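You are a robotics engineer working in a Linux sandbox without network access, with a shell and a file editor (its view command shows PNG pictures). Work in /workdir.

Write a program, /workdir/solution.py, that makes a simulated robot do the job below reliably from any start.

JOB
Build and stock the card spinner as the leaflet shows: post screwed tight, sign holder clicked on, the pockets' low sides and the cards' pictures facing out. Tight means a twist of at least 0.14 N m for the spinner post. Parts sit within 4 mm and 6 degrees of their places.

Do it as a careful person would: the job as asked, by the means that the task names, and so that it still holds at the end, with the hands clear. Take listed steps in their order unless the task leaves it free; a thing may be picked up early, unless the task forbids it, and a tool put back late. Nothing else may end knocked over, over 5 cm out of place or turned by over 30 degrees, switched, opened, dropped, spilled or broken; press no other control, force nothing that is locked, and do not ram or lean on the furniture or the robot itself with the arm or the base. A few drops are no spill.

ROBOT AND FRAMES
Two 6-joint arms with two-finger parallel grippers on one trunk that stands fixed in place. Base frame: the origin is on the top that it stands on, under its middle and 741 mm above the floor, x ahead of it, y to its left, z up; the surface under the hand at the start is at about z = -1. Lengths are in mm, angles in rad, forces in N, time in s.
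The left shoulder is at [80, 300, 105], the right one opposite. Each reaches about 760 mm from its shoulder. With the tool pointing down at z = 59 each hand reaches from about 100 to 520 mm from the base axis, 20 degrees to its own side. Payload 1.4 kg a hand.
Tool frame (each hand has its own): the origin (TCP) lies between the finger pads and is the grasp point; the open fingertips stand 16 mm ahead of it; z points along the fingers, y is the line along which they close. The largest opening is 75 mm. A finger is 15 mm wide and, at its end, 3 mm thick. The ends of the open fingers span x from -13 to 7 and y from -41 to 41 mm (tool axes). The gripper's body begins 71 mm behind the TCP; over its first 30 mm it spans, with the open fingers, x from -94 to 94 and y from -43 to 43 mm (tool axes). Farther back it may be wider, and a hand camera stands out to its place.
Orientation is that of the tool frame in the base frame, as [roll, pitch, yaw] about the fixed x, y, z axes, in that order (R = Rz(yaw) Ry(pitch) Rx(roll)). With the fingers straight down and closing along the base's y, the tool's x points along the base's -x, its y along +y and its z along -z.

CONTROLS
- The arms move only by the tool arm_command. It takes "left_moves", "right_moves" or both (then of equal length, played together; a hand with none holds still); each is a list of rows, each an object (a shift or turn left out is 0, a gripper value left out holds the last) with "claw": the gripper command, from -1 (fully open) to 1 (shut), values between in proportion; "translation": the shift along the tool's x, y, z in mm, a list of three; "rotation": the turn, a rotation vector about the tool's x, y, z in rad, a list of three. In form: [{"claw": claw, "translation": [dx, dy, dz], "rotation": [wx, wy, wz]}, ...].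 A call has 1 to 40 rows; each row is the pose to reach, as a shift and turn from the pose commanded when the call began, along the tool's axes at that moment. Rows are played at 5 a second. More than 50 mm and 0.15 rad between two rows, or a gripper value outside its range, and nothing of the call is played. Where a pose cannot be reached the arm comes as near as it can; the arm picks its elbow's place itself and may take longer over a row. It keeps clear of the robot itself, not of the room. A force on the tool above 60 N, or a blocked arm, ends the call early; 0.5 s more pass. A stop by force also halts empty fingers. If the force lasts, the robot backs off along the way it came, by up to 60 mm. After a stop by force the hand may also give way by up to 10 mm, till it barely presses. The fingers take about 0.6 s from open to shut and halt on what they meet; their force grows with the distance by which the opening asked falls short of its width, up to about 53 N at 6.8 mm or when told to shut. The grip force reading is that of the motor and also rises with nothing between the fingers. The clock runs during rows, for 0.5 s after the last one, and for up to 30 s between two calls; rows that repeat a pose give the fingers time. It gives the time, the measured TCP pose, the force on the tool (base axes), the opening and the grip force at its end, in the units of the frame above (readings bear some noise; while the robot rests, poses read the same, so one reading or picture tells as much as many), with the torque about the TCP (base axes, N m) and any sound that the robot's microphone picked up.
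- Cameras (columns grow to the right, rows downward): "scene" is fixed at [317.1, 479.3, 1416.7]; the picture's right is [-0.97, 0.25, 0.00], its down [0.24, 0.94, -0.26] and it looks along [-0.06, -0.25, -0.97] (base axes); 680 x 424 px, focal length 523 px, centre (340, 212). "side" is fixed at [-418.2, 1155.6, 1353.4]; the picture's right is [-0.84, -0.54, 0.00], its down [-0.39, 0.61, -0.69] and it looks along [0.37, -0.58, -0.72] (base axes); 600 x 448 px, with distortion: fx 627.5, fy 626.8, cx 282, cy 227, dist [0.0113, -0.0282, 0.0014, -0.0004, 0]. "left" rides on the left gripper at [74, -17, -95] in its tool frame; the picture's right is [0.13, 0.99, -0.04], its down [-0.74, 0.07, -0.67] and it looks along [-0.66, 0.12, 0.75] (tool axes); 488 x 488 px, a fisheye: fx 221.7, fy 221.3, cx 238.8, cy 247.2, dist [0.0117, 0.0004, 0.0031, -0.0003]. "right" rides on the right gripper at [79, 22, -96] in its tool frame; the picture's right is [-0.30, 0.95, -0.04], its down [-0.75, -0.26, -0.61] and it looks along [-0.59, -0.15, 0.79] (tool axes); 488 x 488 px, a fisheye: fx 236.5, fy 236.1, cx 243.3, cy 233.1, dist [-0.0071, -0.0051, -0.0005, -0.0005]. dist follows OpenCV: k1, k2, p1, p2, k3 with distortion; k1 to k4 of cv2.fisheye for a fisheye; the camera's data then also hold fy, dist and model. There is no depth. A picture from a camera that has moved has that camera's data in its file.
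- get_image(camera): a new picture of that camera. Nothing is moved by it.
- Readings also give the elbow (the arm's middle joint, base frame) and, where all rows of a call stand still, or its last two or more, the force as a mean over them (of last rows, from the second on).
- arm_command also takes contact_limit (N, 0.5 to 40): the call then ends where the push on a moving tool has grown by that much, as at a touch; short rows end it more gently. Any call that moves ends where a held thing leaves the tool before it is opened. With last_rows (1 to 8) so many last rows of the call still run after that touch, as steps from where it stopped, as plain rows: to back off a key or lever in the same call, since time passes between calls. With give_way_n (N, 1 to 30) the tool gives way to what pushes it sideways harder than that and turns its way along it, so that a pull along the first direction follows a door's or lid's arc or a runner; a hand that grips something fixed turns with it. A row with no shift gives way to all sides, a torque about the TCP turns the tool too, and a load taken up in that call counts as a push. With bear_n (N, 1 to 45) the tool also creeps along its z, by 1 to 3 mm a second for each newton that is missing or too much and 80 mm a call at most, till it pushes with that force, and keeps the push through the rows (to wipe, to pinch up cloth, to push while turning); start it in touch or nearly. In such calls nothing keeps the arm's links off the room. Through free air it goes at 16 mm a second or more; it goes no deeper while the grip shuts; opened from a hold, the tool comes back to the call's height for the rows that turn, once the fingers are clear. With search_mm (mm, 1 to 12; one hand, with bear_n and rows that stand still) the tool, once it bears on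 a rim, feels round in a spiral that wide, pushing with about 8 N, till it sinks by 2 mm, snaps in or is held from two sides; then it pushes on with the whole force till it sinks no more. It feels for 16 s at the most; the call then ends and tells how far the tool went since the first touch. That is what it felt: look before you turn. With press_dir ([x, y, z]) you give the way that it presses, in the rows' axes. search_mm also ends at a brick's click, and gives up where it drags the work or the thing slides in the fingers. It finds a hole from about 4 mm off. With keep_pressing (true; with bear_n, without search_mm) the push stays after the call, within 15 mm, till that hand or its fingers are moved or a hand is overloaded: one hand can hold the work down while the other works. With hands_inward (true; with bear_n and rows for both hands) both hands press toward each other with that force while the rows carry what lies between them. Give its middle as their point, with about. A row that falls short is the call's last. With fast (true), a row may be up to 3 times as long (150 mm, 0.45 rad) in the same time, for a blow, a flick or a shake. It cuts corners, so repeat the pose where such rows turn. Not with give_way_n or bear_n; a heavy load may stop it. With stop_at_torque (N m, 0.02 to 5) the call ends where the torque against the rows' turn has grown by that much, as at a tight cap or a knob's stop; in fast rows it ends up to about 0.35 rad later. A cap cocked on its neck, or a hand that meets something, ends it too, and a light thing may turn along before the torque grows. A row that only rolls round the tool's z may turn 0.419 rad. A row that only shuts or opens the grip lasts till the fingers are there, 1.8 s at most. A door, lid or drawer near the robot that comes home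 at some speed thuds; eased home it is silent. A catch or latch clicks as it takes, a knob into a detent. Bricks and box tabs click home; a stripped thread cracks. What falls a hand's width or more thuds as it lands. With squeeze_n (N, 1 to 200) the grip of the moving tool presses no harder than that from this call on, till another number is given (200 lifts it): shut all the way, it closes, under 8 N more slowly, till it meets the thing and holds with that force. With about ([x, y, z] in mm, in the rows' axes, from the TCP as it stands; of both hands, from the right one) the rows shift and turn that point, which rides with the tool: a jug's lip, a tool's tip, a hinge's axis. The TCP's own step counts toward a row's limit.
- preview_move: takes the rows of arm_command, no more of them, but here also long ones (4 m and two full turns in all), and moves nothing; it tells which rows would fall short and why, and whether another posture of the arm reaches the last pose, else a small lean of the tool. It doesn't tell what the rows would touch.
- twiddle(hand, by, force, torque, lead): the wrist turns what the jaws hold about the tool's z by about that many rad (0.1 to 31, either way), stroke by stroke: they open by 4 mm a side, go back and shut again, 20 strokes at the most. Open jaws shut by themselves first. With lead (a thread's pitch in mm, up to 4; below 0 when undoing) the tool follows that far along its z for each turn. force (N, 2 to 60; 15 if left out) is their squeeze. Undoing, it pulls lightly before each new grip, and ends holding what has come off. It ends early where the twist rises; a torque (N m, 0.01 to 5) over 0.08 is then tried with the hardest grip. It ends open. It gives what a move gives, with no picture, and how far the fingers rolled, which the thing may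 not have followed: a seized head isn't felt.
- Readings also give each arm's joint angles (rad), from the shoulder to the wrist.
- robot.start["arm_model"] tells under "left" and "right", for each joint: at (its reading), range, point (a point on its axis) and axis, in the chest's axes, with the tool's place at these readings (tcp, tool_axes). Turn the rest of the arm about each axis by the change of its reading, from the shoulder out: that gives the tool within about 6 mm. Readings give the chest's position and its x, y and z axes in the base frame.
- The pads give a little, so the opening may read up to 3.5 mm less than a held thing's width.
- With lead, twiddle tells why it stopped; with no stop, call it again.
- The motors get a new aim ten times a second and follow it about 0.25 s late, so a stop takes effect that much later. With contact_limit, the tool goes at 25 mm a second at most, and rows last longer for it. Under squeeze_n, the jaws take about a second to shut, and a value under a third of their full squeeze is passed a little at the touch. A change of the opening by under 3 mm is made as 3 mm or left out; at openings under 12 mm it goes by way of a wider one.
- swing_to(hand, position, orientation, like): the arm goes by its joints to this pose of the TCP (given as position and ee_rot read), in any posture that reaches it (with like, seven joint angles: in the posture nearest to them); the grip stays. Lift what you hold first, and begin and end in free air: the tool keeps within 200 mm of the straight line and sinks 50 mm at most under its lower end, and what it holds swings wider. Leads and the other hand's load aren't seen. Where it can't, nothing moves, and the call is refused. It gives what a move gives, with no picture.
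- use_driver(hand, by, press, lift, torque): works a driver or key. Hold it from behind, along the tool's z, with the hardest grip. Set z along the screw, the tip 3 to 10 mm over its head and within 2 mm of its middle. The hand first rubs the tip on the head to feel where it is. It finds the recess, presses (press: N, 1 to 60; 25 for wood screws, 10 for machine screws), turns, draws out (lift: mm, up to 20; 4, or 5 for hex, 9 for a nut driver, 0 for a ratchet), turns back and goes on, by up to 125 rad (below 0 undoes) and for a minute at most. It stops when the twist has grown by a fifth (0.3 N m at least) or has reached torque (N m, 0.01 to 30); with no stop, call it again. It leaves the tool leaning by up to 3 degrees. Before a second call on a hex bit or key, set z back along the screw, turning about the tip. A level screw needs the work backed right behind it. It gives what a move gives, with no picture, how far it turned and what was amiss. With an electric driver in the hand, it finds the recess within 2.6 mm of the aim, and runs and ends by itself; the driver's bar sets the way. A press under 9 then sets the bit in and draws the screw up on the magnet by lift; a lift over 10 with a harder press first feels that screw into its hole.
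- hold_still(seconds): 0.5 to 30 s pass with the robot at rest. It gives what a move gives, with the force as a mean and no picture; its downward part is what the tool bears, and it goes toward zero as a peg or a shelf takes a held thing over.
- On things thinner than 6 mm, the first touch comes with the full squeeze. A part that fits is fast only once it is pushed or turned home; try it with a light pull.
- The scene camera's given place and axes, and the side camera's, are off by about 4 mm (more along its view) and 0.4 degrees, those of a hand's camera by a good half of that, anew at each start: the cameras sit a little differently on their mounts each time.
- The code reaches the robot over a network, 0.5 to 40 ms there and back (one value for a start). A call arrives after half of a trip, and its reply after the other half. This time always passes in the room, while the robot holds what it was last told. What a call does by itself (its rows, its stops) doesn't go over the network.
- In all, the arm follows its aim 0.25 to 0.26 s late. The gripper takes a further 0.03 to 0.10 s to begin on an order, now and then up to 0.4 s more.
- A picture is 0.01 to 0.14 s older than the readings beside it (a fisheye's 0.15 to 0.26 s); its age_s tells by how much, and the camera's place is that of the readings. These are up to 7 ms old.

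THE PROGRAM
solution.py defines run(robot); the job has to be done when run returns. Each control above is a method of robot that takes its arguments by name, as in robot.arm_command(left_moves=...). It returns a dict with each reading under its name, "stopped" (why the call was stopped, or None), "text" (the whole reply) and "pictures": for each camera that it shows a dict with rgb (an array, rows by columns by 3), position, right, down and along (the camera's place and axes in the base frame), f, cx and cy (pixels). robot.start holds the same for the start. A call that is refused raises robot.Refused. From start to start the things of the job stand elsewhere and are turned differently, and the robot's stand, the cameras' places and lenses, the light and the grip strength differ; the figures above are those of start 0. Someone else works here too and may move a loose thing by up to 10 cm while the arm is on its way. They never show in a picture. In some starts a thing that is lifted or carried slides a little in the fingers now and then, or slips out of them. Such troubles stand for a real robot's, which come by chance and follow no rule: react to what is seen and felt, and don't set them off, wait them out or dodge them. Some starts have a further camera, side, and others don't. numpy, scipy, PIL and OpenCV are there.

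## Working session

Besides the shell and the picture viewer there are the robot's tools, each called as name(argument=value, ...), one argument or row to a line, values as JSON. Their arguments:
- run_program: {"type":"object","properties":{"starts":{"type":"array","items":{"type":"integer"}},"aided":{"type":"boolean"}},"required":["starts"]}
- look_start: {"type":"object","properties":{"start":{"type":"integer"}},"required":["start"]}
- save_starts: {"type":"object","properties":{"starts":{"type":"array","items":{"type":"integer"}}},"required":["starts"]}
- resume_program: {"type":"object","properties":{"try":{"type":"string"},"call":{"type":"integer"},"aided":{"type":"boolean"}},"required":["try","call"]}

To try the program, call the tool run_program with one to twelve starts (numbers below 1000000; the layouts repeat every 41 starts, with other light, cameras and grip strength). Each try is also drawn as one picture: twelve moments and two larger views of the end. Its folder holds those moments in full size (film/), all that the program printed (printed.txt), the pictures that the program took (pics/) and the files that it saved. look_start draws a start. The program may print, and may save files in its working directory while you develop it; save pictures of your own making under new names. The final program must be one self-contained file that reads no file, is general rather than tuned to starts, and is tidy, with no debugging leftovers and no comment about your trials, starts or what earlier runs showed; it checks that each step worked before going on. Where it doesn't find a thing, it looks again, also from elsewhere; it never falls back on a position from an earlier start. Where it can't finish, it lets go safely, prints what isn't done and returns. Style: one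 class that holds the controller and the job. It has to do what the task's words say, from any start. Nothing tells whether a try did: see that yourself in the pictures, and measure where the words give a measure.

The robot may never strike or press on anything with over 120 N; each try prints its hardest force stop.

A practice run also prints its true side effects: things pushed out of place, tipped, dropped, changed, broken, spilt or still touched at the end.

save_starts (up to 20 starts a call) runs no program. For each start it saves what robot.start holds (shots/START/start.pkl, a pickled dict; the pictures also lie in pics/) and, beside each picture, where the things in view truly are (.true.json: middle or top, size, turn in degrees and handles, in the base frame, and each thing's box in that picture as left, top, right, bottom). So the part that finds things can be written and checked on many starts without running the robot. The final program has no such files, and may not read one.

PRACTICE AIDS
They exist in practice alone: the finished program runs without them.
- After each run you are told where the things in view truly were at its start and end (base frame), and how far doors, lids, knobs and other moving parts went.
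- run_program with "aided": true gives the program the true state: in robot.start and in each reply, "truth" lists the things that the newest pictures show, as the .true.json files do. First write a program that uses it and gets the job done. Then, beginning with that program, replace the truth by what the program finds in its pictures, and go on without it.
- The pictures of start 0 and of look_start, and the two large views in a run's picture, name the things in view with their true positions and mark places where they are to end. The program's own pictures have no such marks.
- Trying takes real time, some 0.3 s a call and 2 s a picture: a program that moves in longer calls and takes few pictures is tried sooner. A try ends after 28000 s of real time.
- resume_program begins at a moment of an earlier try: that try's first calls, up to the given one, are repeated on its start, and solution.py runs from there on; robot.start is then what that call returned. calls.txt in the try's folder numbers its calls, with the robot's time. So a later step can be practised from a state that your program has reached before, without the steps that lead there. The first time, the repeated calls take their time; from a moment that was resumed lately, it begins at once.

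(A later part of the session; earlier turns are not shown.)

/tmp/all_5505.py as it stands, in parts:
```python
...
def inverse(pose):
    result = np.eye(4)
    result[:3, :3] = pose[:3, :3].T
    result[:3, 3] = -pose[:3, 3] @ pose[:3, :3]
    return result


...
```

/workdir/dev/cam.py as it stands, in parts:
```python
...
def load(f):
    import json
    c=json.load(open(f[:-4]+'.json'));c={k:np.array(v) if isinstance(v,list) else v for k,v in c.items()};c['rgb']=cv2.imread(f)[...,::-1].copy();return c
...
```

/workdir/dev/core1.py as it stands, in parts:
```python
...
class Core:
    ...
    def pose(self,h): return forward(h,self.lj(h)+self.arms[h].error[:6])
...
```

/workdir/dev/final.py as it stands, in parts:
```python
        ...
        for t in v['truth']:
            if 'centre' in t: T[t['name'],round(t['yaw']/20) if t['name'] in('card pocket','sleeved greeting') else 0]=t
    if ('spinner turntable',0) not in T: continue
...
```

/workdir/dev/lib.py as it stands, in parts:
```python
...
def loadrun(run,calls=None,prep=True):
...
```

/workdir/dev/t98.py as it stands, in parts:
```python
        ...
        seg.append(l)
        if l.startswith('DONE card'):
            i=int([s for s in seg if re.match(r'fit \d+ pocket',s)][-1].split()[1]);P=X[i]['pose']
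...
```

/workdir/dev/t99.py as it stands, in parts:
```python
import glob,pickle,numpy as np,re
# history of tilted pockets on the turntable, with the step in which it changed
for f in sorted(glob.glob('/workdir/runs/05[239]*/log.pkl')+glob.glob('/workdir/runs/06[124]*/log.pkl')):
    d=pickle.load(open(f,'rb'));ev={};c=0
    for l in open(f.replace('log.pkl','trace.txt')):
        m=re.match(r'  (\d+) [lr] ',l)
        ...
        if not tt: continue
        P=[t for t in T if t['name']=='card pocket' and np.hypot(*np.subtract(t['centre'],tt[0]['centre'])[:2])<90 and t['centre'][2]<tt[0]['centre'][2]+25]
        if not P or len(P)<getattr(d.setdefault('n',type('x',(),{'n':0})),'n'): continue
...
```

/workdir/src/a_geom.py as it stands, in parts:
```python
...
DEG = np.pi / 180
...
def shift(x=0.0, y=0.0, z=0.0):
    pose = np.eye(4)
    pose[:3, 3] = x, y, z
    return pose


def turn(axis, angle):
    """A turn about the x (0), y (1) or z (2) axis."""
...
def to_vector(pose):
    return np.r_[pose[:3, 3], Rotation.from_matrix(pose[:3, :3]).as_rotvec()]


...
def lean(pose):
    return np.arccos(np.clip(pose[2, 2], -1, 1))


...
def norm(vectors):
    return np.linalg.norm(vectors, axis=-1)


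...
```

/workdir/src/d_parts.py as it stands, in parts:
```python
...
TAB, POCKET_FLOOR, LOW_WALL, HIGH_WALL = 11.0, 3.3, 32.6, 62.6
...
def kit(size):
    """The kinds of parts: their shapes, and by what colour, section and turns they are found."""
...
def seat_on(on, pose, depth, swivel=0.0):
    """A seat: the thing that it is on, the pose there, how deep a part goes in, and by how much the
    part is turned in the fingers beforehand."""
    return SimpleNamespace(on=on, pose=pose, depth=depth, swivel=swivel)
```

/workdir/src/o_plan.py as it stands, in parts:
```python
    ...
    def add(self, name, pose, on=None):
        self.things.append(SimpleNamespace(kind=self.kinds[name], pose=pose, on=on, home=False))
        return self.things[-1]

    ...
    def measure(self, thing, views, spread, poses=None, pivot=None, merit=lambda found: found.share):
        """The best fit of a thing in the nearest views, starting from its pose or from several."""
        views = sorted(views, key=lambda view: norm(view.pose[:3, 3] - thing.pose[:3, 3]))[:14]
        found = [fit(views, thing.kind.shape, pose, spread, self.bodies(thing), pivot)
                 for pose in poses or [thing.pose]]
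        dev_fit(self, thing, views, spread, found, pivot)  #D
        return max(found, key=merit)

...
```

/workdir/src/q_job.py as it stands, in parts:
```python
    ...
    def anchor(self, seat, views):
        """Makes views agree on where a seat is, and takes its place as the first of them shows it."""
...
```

```bash
cd /workdir/dev; cat > t100.py <<'E'
from lib import *
import lib,re
lib.plog=lambda *a:0
for f in sorted(glob.glob('/workdir/runs/05[39]*/log.pkl')+glob.glob('/workdir/runs/06[124]*/log.pkl'))[int(sys.argv[1])::2]:
    run=f.split('/')[-2];X=pickle.load(open(f,'rb'))['extra'];fits=[]
    for l in open(f.replace('log.pkl','trace.txt')):
        if l.startswith('HOME'): fits=[]
        if l.startswith('fit'): fits.append(int(l.split()[1]))
        if not l.startswith('DONE card'): continue
        x=X[fits[0]]
        d=loadrun(run,calls=(min(x['calls']),max(x['calls'])));job=d['job'];job.size=x['size'];job.kinds=kit(job.size)
        for n,p in x['others']: job.add(n,p)
        by={t.kind.name:t for t in job.things};job.foot=by['foot'];job.turntable=by['turntable'];job.turntable.on=job.foot
        for t in job.things:
            if t is not job.foot and t is not job.turntable and norm((t.pose-job.foot.pose)[:2,3])<100: t.on=job.turntable
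        host=min([t for t in job.things if t.kind.name=='pocket'],key=lambda t:norm((t.pose-x['start'])[:3,3]))
        if not host.on: continue
        S=seat_on(host,shift(z=job.size*POCKET_FLOOR),job.kinds['card'].depth);th=job.add('card',host.pose@S.pose,host)
        V=sorted(d['views'],key=lambda v:v.call);job.anchor(S,V)
        T=[t for v in V for t in v.truth];n=lambda name:min([t for t in T if t['name']==name],key=lambda t:norm((t['centre']-th.pose[:3,3])[:2]))
        c,p=n('sleeved greeting'),n('card pocket');off=np.subtract(c['centre'],p['centre'])@th.pose[:3,0]
        F=[job.measure(th,V,[1.5,1.5,2,.02,.02,.02,0],[th.pose@turn(1,a*DEG)]) for a in (-6,-3,0,3,6,9)]
        print(run,V[0].call,c['tilt']*(1 if off>0 else -1),p['tilt'],*['%.1f %.3f %d'%(to_vector(inverse(th.pose)@e.pose)[4]/DEG,e.share,e.count) for e in F],flush=True)
E
export OMP_NUM_THREADS=1 OPENBLAS_NUM_THREADS=1; time (python3 t100.py 0 > /tmp/a0 & python3 t100.py 1 > /tmp/a1; wait); cat /tmp/a0 /tmp/a1 > /tmp/lean.txt; python3 - <<'E'
import numpy as np,collections
R=collections.defaultdict(list)
for l in open('/tmp/lean.txt'):
    w=l.split();F=np.array(w[4:],float).reshape(6,3);R[int(w[2]),int(w[3])>2].append(F[F[:,1].argmax(),0])
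for k in sorted(R): v=np.sort(R[k]);print(k,len(v),v[:4],np.median(v),v[-4:])
E
```

```text
Still running in the background as job /tmp/bash_jobs.1000/ed038a9808d6 (pid 7773).
```

```bash
cat /tmp/bash_jobs.1000/ed038a9808d6/rc; tail -60 /tmp/bash_jobs.1000/ed038a9808d6/stdout; tail -5 /tmp/bash_jobs.1000/ed038a9808d6/stderr; ps aux | grep python | head; cd /workdir; ls; wc -l src/*
```

```text
agent     7805  0.0  0.0   4320  2656 ?        S    10:54   0:00 grep python
__pycache__
build.sh
dev
exp
pics
runs
shots
solution.py
src
start0
   291 src/a_geom.py
   194 src/b_shape.py
   209 src/c_fit.py
   116 src/d_parts.py
   208 src/n_ctrl.py
   356 src/o_plan.py
   208 src/p_hand.py
   288 src/q_job.py
   211 src/r_steps.py
    10 src/x_run.py
    63 src/y_dev.py
  2154 totalcat: /tmp/bash_jobs.1000/ed038a9808d6/rc: No such file or directory
```

```bash
cd /workdir; cat src/d_parts.py
```

```text
# ---------------------------------------------------------------------------- the parts

# The kit's measures at size 1; its true size is found from the turntable. Each part's frame lies
# in the middle of its underside. The low side of a pocket and the picture of a card face along x.
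COLLAR, SPINDLE, STUD = 20.0, 73.0, 85.0
BEARING, DISC, HUB = 10.0, 15.5, 38.0
SLOT_CIRCLE, SLOT_STEP = 78.1, 72 * DEG
POST_SHOULDER, POST, THREAD = 107.5, 115.5, 5.4
HOLDER, SOCKET = 29.2, 15.5
TAB, POCKET_FLOOR, LOW_WALL, HIGH_WALL = 11.0, 3.3, 32.6, 62.6
CARD = 119.5
RACK, RACK_PLACES, CARD_ROW = 17.0, 46.6 * np.arange(-2, 3), -113.3


def kit(size):
    """The kinds of parts: their shapes, and by what colour, section and turns they are found."""
    slot = frame((-5.2, 5.2), (-21, 21), 0)
    slots = [turn(2, i * SLOT_STEP) @ shift(SLOT_CIRCLE, 0, DISC) for i in range(5)]
    ovals = [moved(shift(x, 0, 42) @ np.diag([1, *radii, 1]) @ turn(1, np.pi / 2), rim(1, 0, 60))
             for radii in ((37, 21), (31.5, 16)) for x in (-2.2, 2.2)]    # the sign's rim, and its printed ring
    rack = box((-116.5, 116.5), (-171.3, 61.7), (0, RACK))
    shapes = {
        "foot": shape_of([drum(65.2, 0, 8.2), drum(23.3, 13.7, COLLAR, 19.1), drum(6.7, COLLAR, SPINDLE),
                          drum(2.3, SPINDLE, STUD), hull(drum(64, 8, 13.5, 23).corners)]),
        "bearing": shape_of([drum(19.1, 0, BEARING)], [rim(8.0, BEARING), rim(19.1, 3.3), rim(19.1, 6.7)]),
        "turntable": shape_of([drum(100.4, 0, DISC), drum(18.6, DISC, HUB - 0.4)],
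                              [moved(pose, slot) for pose in slots] + [rim(6.8, HUB - 0.4)]),
        "post": shape_of([drum(11.3, 0, 3), drum(11.3, 3, 7, 7.5), drum(7.5, 7, POST_SHOULDER),
                          drum(5.8, POST_SHOULDER, POST)]),
        "holder": shape_of([drum(13.3, 0.6, HOLDER - 1.2, bevel=1.5)], [rim(4.5, HOLDER - 1.2)]),
        "sign": shape_of([hull(np.vstack(ovals[:2])[::2, :3], ovals[:2]), drum(4, 0, 24)], ovals[2:]),
        "pocket": shape_of([box((-6.3, -3.1), (-47.7, 47.7), (0, HIGH_WALL)),
                            box((-3.1, 6.3), (-47.7, 47.7), (0, LOW_WALL)),
                            box((-4, 4), (-19.5, 19.5), (-TAB, 0))],
                           [frame((-3.1, 3.1), (-44.6, 44.6), LOW_WALL)]),
        "card": shape_of([box((-1.5, 1.5), (-43.7, 43.7), (0, CARD))]),
        "stocked card": shape_of([hull(np.vstack([frame((-4, 2), (-43.7, 43.7), 0),    # all that it sways through
                                                  frame((-1.5, 14), (-43.7, 43.7), CARD)])[:, :3])]),
        "stock": shape_of([drum(98, 0, DISC + POCKET_FLOOR + CARD, 104)]),    # the room that pockets and cards take
        "rack": shape_of([rack], [moved(shift(x, 0, RACK), slot) for x in RACK_PLACES]),
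        "full rack": shape_of([rack] + [box((x - 5, x + 5), (-48.3, 48.3), (RACK, RACK + HIGH_WALL))
                                        for x in RACK_PLACES]
                              + [hull(box((x - 2, x + 2), (CARD_ROW - 44, CARD_ROW + 44),
                                          (RACK, RACK + CARD)).corners) for x in RACK_PLACES]),
    }
    shapes["fallen post"] = shapes["post"]
    any_way, one_way, two_ways = np.arange(-90, 90, 6) * DEG, [0.0], [0.0, np.pi]
    level, reversible = [np.eye(4)], [turn(2, angle) for angle in two_ways]
    about = [turn(2, angle * DEG) for angle in (0, -12, 12, -24, 24)]
    leans = [turn(2, yaw) @ turn(1, 14 * DEG) for yaw in np.arange(0, 360, 60) * DEG]
    fallen = [way @ shift(0, size * POST / 2, 9) @ turn(0, np.pi / 2) for way in reversible]
    # The colour, the section that has it, the yaws of that section, the attitudes in which the
    # part shows such a section, and the mass (kg).
    traits = {
        "foot": ("white", [drum(62, 5, 9)], one_way, level, 0.8),
        "bearing": ("steel", [drum(17, 8, 10)], one_way, level + leans, 0.05),
        "turntable": ("pink", [drum(17, 28, 32)], one_way, [turn(2, i * SLOT_STEP / 4) for i in range(4)], 0.29),
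        "post": ("brass", [drum(6, 73, 77)], one_way, level, 0.12),
        "fallen post": ("brass", [box((-5, 5), (-48, 48), (7, 11))], any_way, fallen, 0.12),
        "holder": ("pink", [drum(12, 16, 20)], one_way, level, 0.01),
        "sign": ("cream", [box((-1, 1), (-32, 32), (40, 44))], any_way, about, 0.01),
        "pocket": ("teal", [box((-4, 4), (-46, 46), (23, 27))], any_way, reversible, 0.04),
        "card": ("white", [box((-1, 1), (-41, 41), (88, 92))], any_way, level, 0.01),
        "full rack": ("teal", [box((x - 3, x + 3), (-46, 46), (62, 66)) for x in RACK_PLACES],
                      any_way, reversible, 0.8),
    }
    traits.update({name: (None, [rack], any_way, level, 0.01) for name in ("stocked card", "stock", "rack")})
    kinds = {name: SimpleNamespace(name=name, shape=scaled(shapes[name], size), colour=colour,
                                   section=scaled(shape_of(section), size), yaws=yaws, attitudes=attitudes,
                                   weight=9.81 * mass * size ** 3)
             for name, (colour, section, yaws, attitudes, mass) in traits.items()}
    # Where the pads may go, how thick the part is there, the turns that leave it alike for the
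    # fingers, their squeeze (N), and how far it rises till it is free.
    all_ways = np.arange(0, 360, 15) * DEG
    holds = {
        "bearing": ([(0, 0, 11 / size)], 38.2, all_ways, 40, 20),
        "turntable": ([(0, 0, 27.5)], 37.2, all_ways, 200, 25),
        "post": ([(0, 0, 70), (0, 0, 88)], 15.0, all_ways, 200, 30),
        "holder": ([(0, 0, 19)], 26.6, all_ways, 200, 25),
        "sign": ([(0, 0, 46), (0, 0, 61)], 3.4, two_ways, 30, 25),
        "pocket": ([(-4.7, y, 54) for y in (0, -17, 17, -34, 34)] + [(-4.7, y, 59) for y in (0, -10, 10)],
                   3.2, one_way, 40, 25),
        "card": ([(0, y, CARD - z) for y in (0, -24, 24) for z in (18, 28, 38)], 3.0, one_way, 25, 22),
        "stocked card": ([(5, 0, CARD - 18)], 3.0, one_way, 25, 22),
    }
    for name, (pads, thickness, alike, squeeze, rise) in holds.items():
        grips = [hand_pose(size * np.array(pad), yaw * DEG, pitch * DEG) @ shift(z=-PAD) for pad in pads
                 for yaw in ((90, -90) if alike is one_way else (90,)) for pitch in range(-40, 73, 8)]
        vars(kinds[name]).update(grips=grips, thickness=size * thickness, alike=alike, squeeze=squeeze,
                                 opening=size * thickness + (17 if thickness > 6 else 14), rise=rise)
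    kinds["stocked card"].opening += 12
    # The part that it sits on, its poses there, and how deep it goes in.
    seats = {
        "bearing": ("foot", [upright(COLLAR * UP, yaw) for yaw in all_ways], STUD - COLLAR),
        "turntable": ("foot", [upright((COLLAR + BEARING) * UP, yaw) for yaw in all_ways],
                      STUD - COLLAR - BEARING),
        "post": ("foot", [upright((SPINDLE + THREAD) * UP, yaw) for yaw in all_ways], STUD - SPINDLE - THREAD),
        "holder": ("post", [upright(POST_SHOULDER * UP, yaw) for yaw in all_ways], POST - POST_SHOULDER),
        "sign": ("holder", [upright((HOLDER - SOCKET) * UP, yaw) for yaw in all_ways], SOCKET),
        "pocket": ("turntable", slots, TAB),
        "card": ("pocket", [shift(1.0, 0, POCKET_FLOOR) @ turn(1, -3 * DEG)], LOW_WALL - POCKET_FLOOR),
    }
    for name, (host, poses, depth) in seats.items():
        vars(kinds[name]).update(host=host, depth=size * depth, stand_off=6.0 * (name == "card"),
                                 seats=[shift(*(size - 1) * pose[:3, 3]) @ pose for pose in poses],
                                 on_spindle=name in ("bearing", "turntable"), loose=name in ("pocket", "card", "sign"))
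    return kinds


def seat_on(on, pose, depth, swivel=0.0):
    """A seat: the thing that it is on, the pose there, how deep a part goes in, and by how much the
    part is turned in the fingers beforehand."""
    return SimpleNamespace(on=on, pose=pose, depth=depth, swivel=swivel)
```

```bash
cd /workdir; cat src/q_job.py src/r_steps.py
```

```text
    # ------------------------------------------------------------------------ handling a part

    def root(self, thing):
        return self.root(thing.on) if thing.on else thing

    def as_one(self, thing):
        """The shape, in a thing's frame, of all that it is joined to, and the other bodies."""
        parts = self.stack(self.root(thing))
        return joined([(part.kind.shape, inverse(thing.pose) @ part.pose) for part in parts]), self.bodies(*parts)

    def refit_stack(self, root, views):
        """Measures where the rack or the spinner stands, and how the turntable is turned, in the
        view that shows it best. Tells whether it is still about where it was."""
        turning = self.turntable.on is root
        base = self.turntable if turning else root
        (shape, bodies), spread = self.as_one(base), [2, 2, 0.3, 0, 0, 0.01 + 0.04 * turning, 0]
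        turns = [turn(2, angle * DEG) for angle in (range(-32, 33, 8) if turning else [0])]
        shifts = [shift(x, y) for x, y in itertools.product(range(-16, 17, 8), repeat=2)]

        def likelihood(each):
            return 1 - norm(difference(each.pose, base.pose) * [0.01, 0.01, 0, 0, 0, 0.2])

        found = base
        for trials in (turns, shifts, turns):
            found = max([fit([view], shape, found.pose @ trial, spread, bodies) for view in views for trial in trials],
                        key=lambda each: each.share * max(each.count - 70, 0) ** 0.3 * likelihood(each))
            plog('stack', [v.call for v in views], [], found.share, found.count, 'moved', (difference(found.pose, base.pose) * [1, 1, 1, 57, 57, 57])[[0, 1, 2, 5]].round(1), dev_err(base.kind, found.pose))  #D
            if trials is turns and found.share * likelihood(found) > 0.44:
                break
        if found.count > 80 and found.share * likelihood(found) > 0.29:
            self.relocate(root, shift(*difference(found.pose, base.pose)[:3]) @ root.pose)
            self.relocate(base, found.pose)
            return True
        return False

    def refit(self, thing, views):
        """Measures a resting thing afresh, unless it is hidden; tells whether it may still be there.
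        The farther it seems to have shifted, the more clearly it has to show."""
        if self.root(thing) is self.foot:
            return self.refit_stack(self.foot, views)
        flat, leaning = len(thing.kind.yaws) > 1 or lean(thing.pose) > 1, thing.kind.name == "card"
        stand = upright(thing.pose[:3, 3], heading(thing.pose))
        poses = [thing.pose] + [stand @ turn(1, angle * DEG) for angle in range(-6, 7, 3) if leaning]
        poses = [shift(x, y) @ pose for pose in poses for x, y in itertools.product((0, -4, 4, -8, 8), repeat=2)]

        def shifted(each):
            return norm(difference(each.pose, thing.pose)[:2])

        spread = [1.2, 1.2, 0.5, 0, 0.03 * leaning, 0.015 * flat, 0]
        if self.measure(thing, views, spread, pivot=stand).count < 30:
            return True
        found = self.measure(thing, views, spread, poses, stand,
                             lambda each: each.share * each.count ** 0.3 * (1 - 0.02 * shifted(each)))
        plog('REFIT', thing.kind.name, found.share, found.count, shifted(found))  #D
        there = found.share > 0.22 + 0.025 * shifted(found)
        self.relocate(thing, found.pose if there else thing.pose)
        return there

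    def holds(self, hand, kind):
        """Whether the fingers are as far apart as a kind of part is thick."""
        return max(kind.thickness - 4, 1) < self.arms[hand].gap < kind.thickness + 2.5

    def check_hold(self, hand, kind):
        if not self.holds(hand, kind):
            raise RuntimeError(f"the {kind.name} is not between the fingers")

    def take_hold(self, hand, thing, grip):
        """Grips a thing, after a last look at it."""
        arm, kind = self.arms[hand], thing.kind
        clear = inverse(thing.pose) @ self.way_out(hand, kind, thing.pose, grip, [thing])[1]
        if not self.travel(hand, self.motors(hand, thing.pose @ clear), kind.opening):
            raise RuntimeError(f"there is no way to the {kind.name}")
        if not self.refit(thing, [self.look(hand)]):
            raise RuntimeError(f"the {kind.name} is no longer where it was")
        self.settle(hand, thing.pose @ clear, PAD * UP, 1.5)
        self.glide(hand, [shift(z=4) @ thing.pose @ grip])
        self.settle(hand, thing.pose @ grip, PAD * UP, 0.8)
        self.move_fingers(hand, 0, kind.squeeze)
        self.check_hold(hand, kind)
        slip = to_vector(inverse(self.tool(hand)) @ thing.pose @ grip)
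        arm.held, arm.in_hand = thing, to_pose(slip * [1, 0, 1, 0, 1, 0]) @ inverse(grip)

    def lift(self, hand):
        """Lifts a thing that has just been gripped out of its seat. Where it binds, the soft arm lags
        and is aimed farther; a thing that is stuck fast is put back."""
        arm, thing = self.arms[hand], self.arms[hand].held
        arm.load, free = thing.kind.weight, shift(z=thing.kind.rise) @ thing.pose
        while norm(arm.bias) < 25:
            self.glide(hand, [free @ inverse(arm.in_hand)], 30)
            miss = difference(free, self.tool(hand) @ arm.in_hand)[:3]
            plog('LIFT', thing.kind.name, miss.round(1), arm.bias.round(1))  #D
            if miss[2] < 6:
                thing.on = None
                return self.check_hold(hand, thing.kind)
            arm.bias = arm.bias + miss * [0.6, 0.6, 1]
        self.slide_home(hand, thing.pose)
        self.let_go(hand)
        raise RuntimeError(f"the {thing.kind.name} does not come free")

    def carry(self, hand, tool):
        """Takes a held thing to where the tool has a pose."""
        arm = self.arms[hand]
        arrived = self.travel(hand, self.motors(hand, tool))
        arm.held.pose = self.tool(hand) @ arm.in_hand
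        self.check_hold(hand, arm.held.kind)
        if not arrived:
            raise RuntimeError(f"there is no way for the {arm.held.kind.name}")

    def anchor(self, seat, views):
        """Makes views agree on where a seat is, and takes its place as the first of them shows it."""
        root, eye = self.root(seat.on), views[0].pose
        if not self.refit_stack(root, views):
            raise RuntimeError(f"the {root.kind.name} is no longer where it was")
        mouth, (shape, bodies) = seat.on.pose @ seat.pose @ shift(z=seat.depth), self.as_one(seat.on)
        sway = 0.6 + (mouth[2, 3] - root.pose[2, 3] > 150)
        for view, (spread, within) in itertools.product(views, ((2.0, np.inf), (sway, 65))):
            seen = fit([view], shape, seat.on.pose, [spread] * 3 + [0] * 4, bodies, mouth, within)
            plog('  anchor', view.hand, seen.share, seen.count, difference(seat.on.pose, seen.pose)[:3].round(1))  #D
            view.pose = shift(*difference(seat.on.pose, seen.pose)[:3]) @ view.pose
        back = eye @ inverse(views[0].pose)
        self.relocate(root, back @ root.pose)
        for view in views:
            view.pose = back @ view.pose
        plog('stack own', dev_err(seat.on.kind, seat.on.pose), 'anchor')  #D

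    def sight_in(self, hand, seat, hands):
        """Measures the pose of a held thing against its seat, by the cameras of some hands. It may
        have slid and turned in the fingers: the less clearly it shows, the farther it is sought."""
        arm = self.arms[hand]
        thing, views = arm.held, [self.look(each) for each in hands]
        self.check_hold(hand, thing.kind)
        thing.pose, pads = self.tool(hand) @ arm.in_hand, self.tool(hand) @ shift(z=PAD)
        self.anchor(seat, views)
        if seat.on.kind.name == "pocket":
            seat.on.pose = self.measure(seat.on, views, [0.5, 0.5, 0, 0, 0, 0.015, 0]).pose
        spread = np.array([1.5, 1.0, 1.5, 0.006, 0.025, 0.006 + 0.03 * (thing is self.turntable), 0])

        def off_pads(pose):
            return distance_to(thing.kind.shape, apply(inverse(pose) @ pads, np.outer((-8, 0, 7), UP))).min()

        def merit(each):
            return each.share * each.count ** 0.2 * (off_pads(each.pose) < 3)

        found, side = self.measure(thing, views, spread, pivot=pads), np.cross(pads[:3, 1], UP)
        for slides in SLIDES:
            poses = [shift(*aside * side - drop * UP) @ pads @ turn(1, angle * DEG) @ inverse(pads) @ thing.pose
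                     for drop, aside, angle in itertools.product(*slides)]
            slid = self.measure(thing, views, spread, [pose for pose in poses if off_pads(pose) < 5], pads, merit)
            plog('SLID', thing.kind.name, merit(found), merit(slid), (difference(slid.pose, found.pose) * [1, 1, 1, 57, 57, 57]).round(1)) if merit(slid) > merit(found) * (1 + 2 / np.sqrt(found.count + 1)) else 0  #D
            found = slid if merit(slid) > merit(found) * (1 + 2 / np.sqrt(found.count + 1)) else found
            if found.share > 0.44:
                break
            spread = np.maximum(spread, [2, 1, 2, 0.02, 0.04, 0.02, 0])
        if found.share < 0.3:
            raise RuntimeError(f"the {thing.kind.name} cannot be made out in the fingers")
        thing.pose, arm.in_hand = found.pose, inverse(self.tool(hand)) @ found.pose

    def seen_from(self, goal, hand):
        """Where a held thing is, in the frame of its goal."""
        return (inverse(goal) @ self.tool(hand) @ self.arms[hand].in_hand)[:3, 3]

    def line_up(self, hand, seat, hands):
        """Brings a held thing just over the mouth of its seat."""
        arm = self.arms[hand]
        hover = seat.pose @ shift(arm.held.kind.stand_off, 0, seat.depth + HOVER)
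        for _ in range(3):
            self.sight_in(hand, seat, hands)
            miss = difference(arm.held.pose, seat.on.pose @ hover)
            if norm(miss * [1, 1, 0.3, 30, 30, 30]) < 1.2:
                break
            if miss[2] < -HOVER:    # it hangs beside the seat
                self.glide(hand, [shift(z=HOVER - miss[2]) @ self.tool(hand)], 30)
            tool = seat.on.pose @ hover @ inverse(arm.in_hand)
            joints = self.motors(hand, tool)
            if joint_room(joints) < -0.04 or self.clearance(hand, joints, touching=[arm.held, seat.on]) < -7:
                raise RuntimeError(f"the {arm.held.kind.name} has turned in the fingers")
            self.settle(hand, tool, arm.in_hand[:3, 3], 0.6)

    def enter(self, hand, goal, depth):
        """Lowers a held thing in short steps into the mouth of a seat, which begins a depth over
        the goal. Tells whether it got in, and did not come down on the rim."""
        arm, aim = self.arms[hand], depth + HOVER
        mouth = depth - self.size * (STUD - SPINDLE) * arm.held.kind.on_spindle
        grip, inside = inverse(arm.in_hand), max(mouth - 5, 0.55 * mouth)
        self.glide(hand, [goal @ shift(z=aim + 3) @ grip], 30, squeeze_n=arm.held.kind.squeeze)
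        for aim in np.arange(aim, inside - 7, -3):
            self.glide(hand, [goal @ shift(z=aim) @ grip], 20)
            x, y, height = self.seen_from(goal, hand)
            if height - aim > 4.5 or height < inside - 2:
                break
            if aim >= mouth:
                arm.bias = np.clip(arm.bias - 0.5 * goal[:3, :3] @ [x, y, 0], -8, 8)
                DEV.miss = [round(x, 1), round(y, 1)]  #D
        if height > inside:
            self.play(hand, [arm.aim], press=2 - arm.load)
        plog('PECK', arm.held.kind.name, DEV.miss, self.seen_from(goal, hand).round(1), 'aim', aim, 'mouth', mouth); DEV.miss = []  #D
        return self.seen_from(goal, hand)[2] < inside

    def slide_home(self, hand, goal):
        """Pushes a thing that is in the mouth of its seat down to its goal; tells whether it is well in.
        On the spindle it is held lightly, swayed where it rides on the shoulder, and turned where it binds."""
        arm, kind, binds = self.arms[hand], self.arms[hand].held.kind, 0
        height, press, side = self.seen_from(goal, hand)[2], -arm.load, np.cross(self.tool(hand)[:3, 1], UP)
        well_in = kind.depth - 20 if kind.on_spindle else 5 if arm.held is self.holder else 3
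        while press < 9:
            lower = (shift(*side * SWAYS[binds] * (height > well_in)) @ goal @ shift(z=max(height - 7, -2))
                     @ turn(2, 12 * DEG * np.sin(2 * binds)))
            self.glide(hand, [lower @ inverse(arm.in_hand)], 20, press=press,
                       squeeze_n=11 if kind.on_spindle else kind.squeeze)
            before, height = height, self.seen_from(goal, hand)[2]
            if height < 2.5 and press > 2:
                break
            if kind.on_spindle and before - height < 3.5 and height > 4 and binds < len(SWAYS) - 1:
                binds += 1
                plog('ROCK', height, self.seen_from(goal, hand))  #D
            elif before - height < 2 or height < 2.5:
                press += 2.5
        plog('HOME', self.seen_from(goal, hand).round(1), press)  #D
        return height < well_in

    def insert(self, hand, seat):
        """Carries a held thing to its seat and puts it in, with the other hand watching: from another
        side in each round. If a flat thing meets the rim, it may just yield in the fingers; a look tells."""
        arm, thing = self.arms[hand], self.arms[hand].held
        above = seat.on.pose @ seat.pose @ shift(thing.kind.stand_off, 0, self.headroom(seat))
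        self.carry(hand, above @ inverse(arm.in_hand))
        if not seat.depth:
            self.settle(hand, shift(z=-6) @ above @ inverse(arm.in_hand), arm.in_hand[:3, 3], 1.5)
            self.slide_home(hand, seat.on.pose @ seat.pose)
            return
        half = min(thing.kind.shape.corners[:, 1].max(), 44) * (thing.kind.name in ("pocket", "card"))
        mouth = apply(seat.on.pose @ seat.pose, [(8, y, seat.depth + 2) for y in (-half, 0, half)])
        avoid = [apply(above, (0, y, 80)) for y in (-250, 250) if thing.kind.loose]    # it shows little edge on
        hands, doubtful = [hand], False
        for places in SEARCH - [thing.kind.stand_off / 5, 0]:
            avoid.append((self.tool(hands[-1]) @ self.arms[hands[-1]].mount)[:3, 3])
            if self.aim_camera(OTHER[hand], mouth, 180, self.bodies(), avoid, 0.4):
                hands = [hand, OTHER[hand]]
            self.line_up(hand, seat, hands)
            for x, y in places:
                goal = seat.on.pose @ seat.pose @ shift(x, y)
                if self.enter(hand, goal, seat.depth) and self.slide_home(hand, goal):
                    if doubtful := doubtful or self.seen_from(goal, hand)[2] < -6:
                        self.sight_in(hand, seat, hands)
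                        plog('DOUBT', self.seen_from(goal, hand).round(1))  #D
                    if not doubtful or norm(self.seen_from(goal, hand)) < 7:
                        return
                    break
                self.check_hold(hand, thing.kind)
                doubtful = thing.kind.loose
            self.glide(hand, [shift(z=self.headroom(seat) - self.seen_from(goal, hand)[2]) @ self.tool(hand)])
        raise RuntimeError(f"the {thing.kind.name} does not go in")

    def let_go(self, hand):
        """Opens the fingers and draws them clear of the thing that they held."""
        arm = self.arms[hand]
        thing, arm.held, arm.load = arm.held, None, 0.0
        self.play(hand, [arm.aim])
        self.play(hand, [(arm.aim + 2 * arm.joints) / 3])    # so that the hand does not spring when it opens
        pose = self.tool(hand) @ arm.in_hand
        self.move_fingers(hand, thing.kind.opening)
        self.glide(hand, [self.way_out(hand, thing.kind, pose, inverse(arm.in_hand), [thing, thing.on])[1]])

    def is_seated(self, hand, thing, seat):
        """Whether a thing that was let go is all the way down in its seat. If it stands higher or
        askew, its pose is set right; if it is not there at all, that is an error."""
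        views = [self.look(each) for each in (hand, OTHER[hand])]
        if seat.depth:
            self.anchor(seat, views)
        spread, leans = [1.5, 1.5, 2, 0.02, 0.02, 0.02, 0], (0, 3, 6) if thing.kind.name == "card" else [0]
        found = self.measure(thing, views, spread, [thing.pose @ turn(1, angle * DEG) for angle in leans])
        others = [self.measure(thing, views, spread, [thing.pose @ shift(z=height) @ turn(1, angle * DEG)
                                                      for height in np.arange(5, seat.depth + 6, 5) for angle in leans])]
        if thing.kind.name in ("pocket", "card"):
            askew = [thing.pose @ shift(z=seat.depth / 2) @ turn(0, along * DEG) @ turn(1, across * DEG)
                     for along in (-17, -9, 0, 9, 17) for across in (-16, -8, 0, 8, 16)]
            others.append(self.measure(thing, views, [2, 2, 3, 0.05, 0.05, 0.02, 0], askew))
        for other in others:
            found = other if other.share > 1.27 * found.share and other.count > 0.7 * found.count else found
        miss = to_vector(inverse(thing.pose) @ found.pose)
        plog('DONE', thing.kind.name, found.share, found.count, others[-1].share, (to_vector(inverse(thing.pose) @ found.pose) * [1, 1, 1, 57, 57, 57]).round(1), dev_err(thing.kind, thing.pose), self.heard)  #D
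        if found.share < 0.2:
            thing.on = None
            raise RuntimeError(f"the {thing.kind.name} is not in its seat")
        seated = miss[2] <= 4 and abs(miss[3]) < 5 * DEG and abs(miss[4]) < (5 + max(leans)) * DEG
        thing.pose = thing.pose if seated else found.pose
        return seated

    # ------------------------------------------------------------------------ the job's steps

    def arc(self, hand, grip):
        """The longest clockwise run of grips, around the post's axis, that a hand can go through."""
        grips = [turn(2, angle * DEG) @ grip for angle in range(0, -360, -6)]
        axis = shift(*self.post.pose[:3, 3])
        free = [self.strain(hand, axis @ each, self.post.kind.opening, [self.post]) < 4 for each in grips]
        runs = itertools.groupby(zip(free * 2, grips * 2), key=lambda pair: pair[0])
        run = max(([each for _, each in pairs] for reached, pairs in runs if reached), key=len, default=[])
        return run[max(0, len(run) // 2 - 15):][:31]

    def twist_exceeds(self, torque, sureness=4.0):
        """Whether the mean of some of the latest twists is over a torque, by a multiple of its noise.
        The first turns go freely, and show the joints' friction."""
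        excess = np.array(self.twists[:-25:-1]) - np.median(self.twists[:50]) - torque
        return any((excess.cumsum() > sureness * TWIST_NOISE * np.sqrt(np.arange(len(excess)) + 1))[1:])

    def screw_on(self, hand):
        """Turns the held post on its stud, stroke by stroke, till it is tight; tells whether it is.
        Once it binds the strokes are short, for the foot may turn along; then it is pressed down harder."""
        arm, post, press = self.arms[hand], self.post, 4.0
        arc = self.arc(hand, shift(z=THREAD / 2) @ inverse(arm.in_hand))
        *off_axis, height = apply(inverse(arm.in_hand), PAD * UP)
        if len(arc) < 7 or norm(off_axis) > 6 or height > self.size * POST_SHOULDER - 9:
            raise RuntimeError("the post cannot be turned in this grip")
        first = min(np.argmin([norm(difference(grip, self.tool(hand))[3:]) for grip in arc]), len(arc) - 4)
        for left in range(480 // len(arc), -1, -1):
            aims, binding = [self.motors(hand, shift(*post.pose[:3, 3] + arm.bias) @ grip) for grip in arc], 0
            for end in range(first + 3, len(arc), 3):
                self.play(hand, aims[end - 2:end + 1], press=press)
                self.twists.append(self.reply[hand + "_torque"][2])
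                tight, binding = self.twist_exceeds(TIGHT, min(left, 4)), binding + self.twist_exceeds(TIGHT / 2)
                if tight or binding > 3:
                    break
            plog('TWIST', press, np.array(self.twists[-((end - first) // 3):]) - np.median(self.twists[:50]))  #D
            self.play(hand, [arm.aim], press=0)
            self.move_fingers(hand, post.kind.opening)
            before = self.turntable.pose
            if not self.refit_stack(self.foot, [self.look(each) for each in HANDS]):
                raise RuntimeError("the foot has slid away")
            plog('STANDING', tr('post'), tr('foot'))  #D
            if tight:
                return True
            if norm(difference(self.turntable.pose, before)[3:]) > 0.15:
                press = min(press + 6, 16)
            self.play(hand, aims[end::-1], press=0)
            self.settle(hand, shift(*post.pose[:3, 3]) @ arc[0], PAD * UP, 1.6)
            self.move_fingers(hand, 0)
            if not self.holds(hand, post.kind):
                break
            first = 0
        return False

    def click_on(self, hand):
        """Presses the held holder down, harder and harder, as far as the wrist can in this posture.
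        Tells whether it was heard to snap on."""
        arm = self.arms[hand]
        for press in np.arange(6, min(52, MOST_GIVE / abs(give(hand, arm.aim)).max()), 3):
            if self.heard & CLICKS or not self.play(hand, [arm.aim], press=press):
                break
        plog('PRESS', press, self.seen_from(self.holder.pose, hand), self.heard)  #D
        self.play(hand, [arm.aim], press=0)
        return bool(self.heard & CLICKS)

    def spin(self, spun, angle):
        """Turns the turntable, by a pocket or a card on it, or the sign in its cup toward an angle."""
        hand, part, grip, steps = self.plan_spin(spun, angle)
        if len(steps) < 2:
            raise RuntimeError(f"no hand can turn the {spun.kind.name}")
        plog('SPIN', hand, part.kind.name, angle / DEG, steps[-1] / DEG)  #D
        self.take_hold(hand, part, grip)
        grip = inverse(spun.pose) @ self.tool(hand)
        tools = [spun.pose @ turn(2, step) @ grip for step in steps[-1] * eased(1.5 * len(steps))]
        self.play(hand, [self.motors(hand, shift(*self.arms[hand].bias) @ tool) for tool in tools], press=1.5)
        self.relocate(spun, spun.pose @ turn(2, steps[-1]))
        self.let_go(hand)
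        self.refit(spun, [self.look(hand)])

    def swivel(self, hand, seat):
        """Turns the lightly held sign upright in the fingers: its stem's end rests against the side
        of the holder, and the hand pushes on round that point as hard as it takes."""
        arm, goal = self.arms[hand], seat.on.pose @ seat.pose
        grip = swivelled(inverse(arm.in_hand), seat.swivel)
        ahead = unit((goal @ grip @ arm.in_hand - goal)[:3, 3] * [1, 1, 0])
        tool = shift(*(seat.depth - 13) * UP - 16 * self.size * ahead) @ goal @ grip
        length, slant, force = apply(grip, PAD * UP)[2], abs(seat.swivel), 0.5

        def leaning(angle, back=0.0):
            return shift(*length * (np.cos(angle) - 1) * UP - (length * np.sin(angle) + back) * ahead) @ tool

        self.carry(hand, leaning(slant, 14))
        self.settle(hand, leaning(slant, 8), PAD * UP, 1.0)
        while slant > -force * DEG and force < 5:
            joints = self.motors(hand, shift(*arm.bias) @ leaning(slant - 3 * DEG))
            way = np.cos(slant / 2) * ahead + np.sin(slant / 2) * UP
            self.play(hand, [joints + force * give(hand, joints, way)] * 2, squeeze_n=2)
            behind = (apply(tool, PAD * UP) - apply(self.tool(hand), PAD * UP)) @ ahead
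            before, slant = slant, min(slant, np.arcsin(np.clip(behind / length, -1, 1)))
            force += 0.4 * (before - slant < 2 * DEG)
            plog('SWIVEL', slant / DEG, force)  #D
        arm.in_hand = inverse(swivelled(grip, -np.sign(seat.swivel) * (slant + force * DEG)))
        self.glide(hand, [leaning(slant, 6), shift(z=28) @ leaning(slant, 8)], 30, squeeze_n=self.sign.kind.squeeze)

    def carry_out(self, move):
        """Takes a part to a seat, or farther into the one that it is in, makes it fast, and checks that
        it sits there."""
        hand, thing, seat = move.hand, move.thing, move.seat
        plog('MOVE', thing.kind.name, hand, move.cost, 'to', seat.on.kind.name, 'pitch', round(np.arctan2(-move.grip[2, 0], -move.grip[2, 2]) / DEG), apply(move.grip, PAD * UP).round(), 'swivel', round(seat.swivel / DEG), 'call', DEV.calls, 't', self.reply['time_s'])  #D
        if self.root(thing) is self.foot:
            self.take_hold(hand, thing, move.grip)
            self.slide_home(hand, seat.on.pose @ seat.pose)
        else:
            if not self.arms[hand].held:
                self.take_hold(hand, thing, move.grip)
                self.lift(hand)
            if seat.swivel:
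                self.swivel(hand, seat)
            self.heard.clear()
            self.insert(hand, seat)
        thing.pose, thing.on, thing.move = seat.on.pose @ seat.pose, seat.on if seat.depth else None, move
        if thing is self.post and seat.on is self.foot:
            thing.pose = thing.pose @ shift(z=-self.size * THREAD)
            fast = self.screw_on(hand)
        else:
            fast = seat.on is not self.post or self.click_on(hand)
        self.let_go(hand)
        if not (self.is_seated(hand, thing, seat) and fast):
            thing.on = None if thing.kind.loose else thing.on
            raise RuntimeError(f"the {thing.kind.name} is not home yet")
        thing.home = self.root(thing) is self.foot
        if seat.on.kind.name == "pocket":
            thing.kind = self.kinds["stocked card"]

    def recover(self, thing):
        """After a mishap, takes the arms clear and finds the spinner and a part afresh."""
        for hand, arm in self.arms.items():
            if arm.held and arm.held.on:
                self.let_go(hand)
            elif not (arm.held and self.holds(hand, arm.held.kind)):
                arm.held, arm.load = None, 0.0
                self.move_fingers(hand, min(arm.gap + 14, OPEN))
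        self.park_both()
        self.find_again(self.foot)
        if thing.kind.loose and self.root(thing) is self.foot:    # a loose fit is not forced, but put in anew
            thing.on = None
        if self.root(thing) is not self.foot and not any(arm.held for arm in self.arms.values()):
            self.find_again(self.root(thing))

    def mount(self, parts):
        """Puts all the parts of one kind on the spinner."""
        mishaps = 0
        while waiting := [part for part in parts if not part.home]:
            move = self.next_move(waiting)
            if move.cost == np.inf:
                raise RuntimeError(f"no hand can take the {waiting[0].kind.name} to its place")
            try:
                if move.spin:
                    self.spin(self.spun_for(move.thing), move.spin)
                else:
                    self.carry_out(move)
            except RuntimeError as mishap:
                plog('MISHAP', mishap, 'call', DEV.calls); dev_state(self, 'mishap%d' % DEV.calls)  #D
                mishaps += 1
                if mishaps > MISHAPS:
                    raise
                print(f"Looking again: {mishap}.")
                self.recover(move.thing)
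            self.park_both()
            DEV.n += 1; dev_state(self, '%s%d' % (parts[0].kind.name.split()[-1], len(waiting)) + 's' * bool(move.spin))  #D

    def park_both(self):
        for hand in HANDS * 2:
            if not self.arms[hand].held:
                self.park(hand)

    def steps(self):
        """The leaflet's steps, each with its parts."""
        return {"the bearing on the foot": [self.bearing], "the turntable on the bearing": [self.turntable],
                "the post screwed tight": [self.post], "the pockets in their slots": self.pockets,
                "the cards in the pockets": self.cards, "the holder clicked on": [self.holder],
                "the sign in its holder": [self.sign]}

    def give_up(self):
        """Sets down what a hand still holds, and takes the arms clear."""
        for hand, arm in self.arms.items():
            if arm.held and not arm.held.on and self.holds(hand, arm.held.kind):
                move = self.plan_held(hand, [])
                with contextlib.suppress(RuntimeError):
                    if move.cost < np.inf:
                        self.insert(hand, move.seat)
                pose = self.tool(hand) @ arm.in_hand
                with contextlib.suppress(RuntimeError):
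                    self.slide_home(hand, shift(z=self.floor - pose[2, 3]) @ pose)    # till it rests on something
            if arm.held:
                self.let_go(hand)
        self.park_both()

    def build(self):
        """Goes through the steps, and tells what is not done at the end."""
        try:
            self.park_both()
            for parts in self.steps().values():
                self.mount(parts)
        except Exception as trouble:    # whatever it is, the hands let go safely
            plog(traceback.format_exc()); dev_state(self, 'fail')  #D
            print(f"Stopping: {trouble}.")
            with contextlib.suppress(RuntimeError, self.robot.Refused):
                self.give_up()
        undone = [step for step, parts in self.steps().items() if not all(part.home for part in parts)]
        print(f"Not done: {', '.join(undone)}." if undone else "The spinner is built and stocked.")
```

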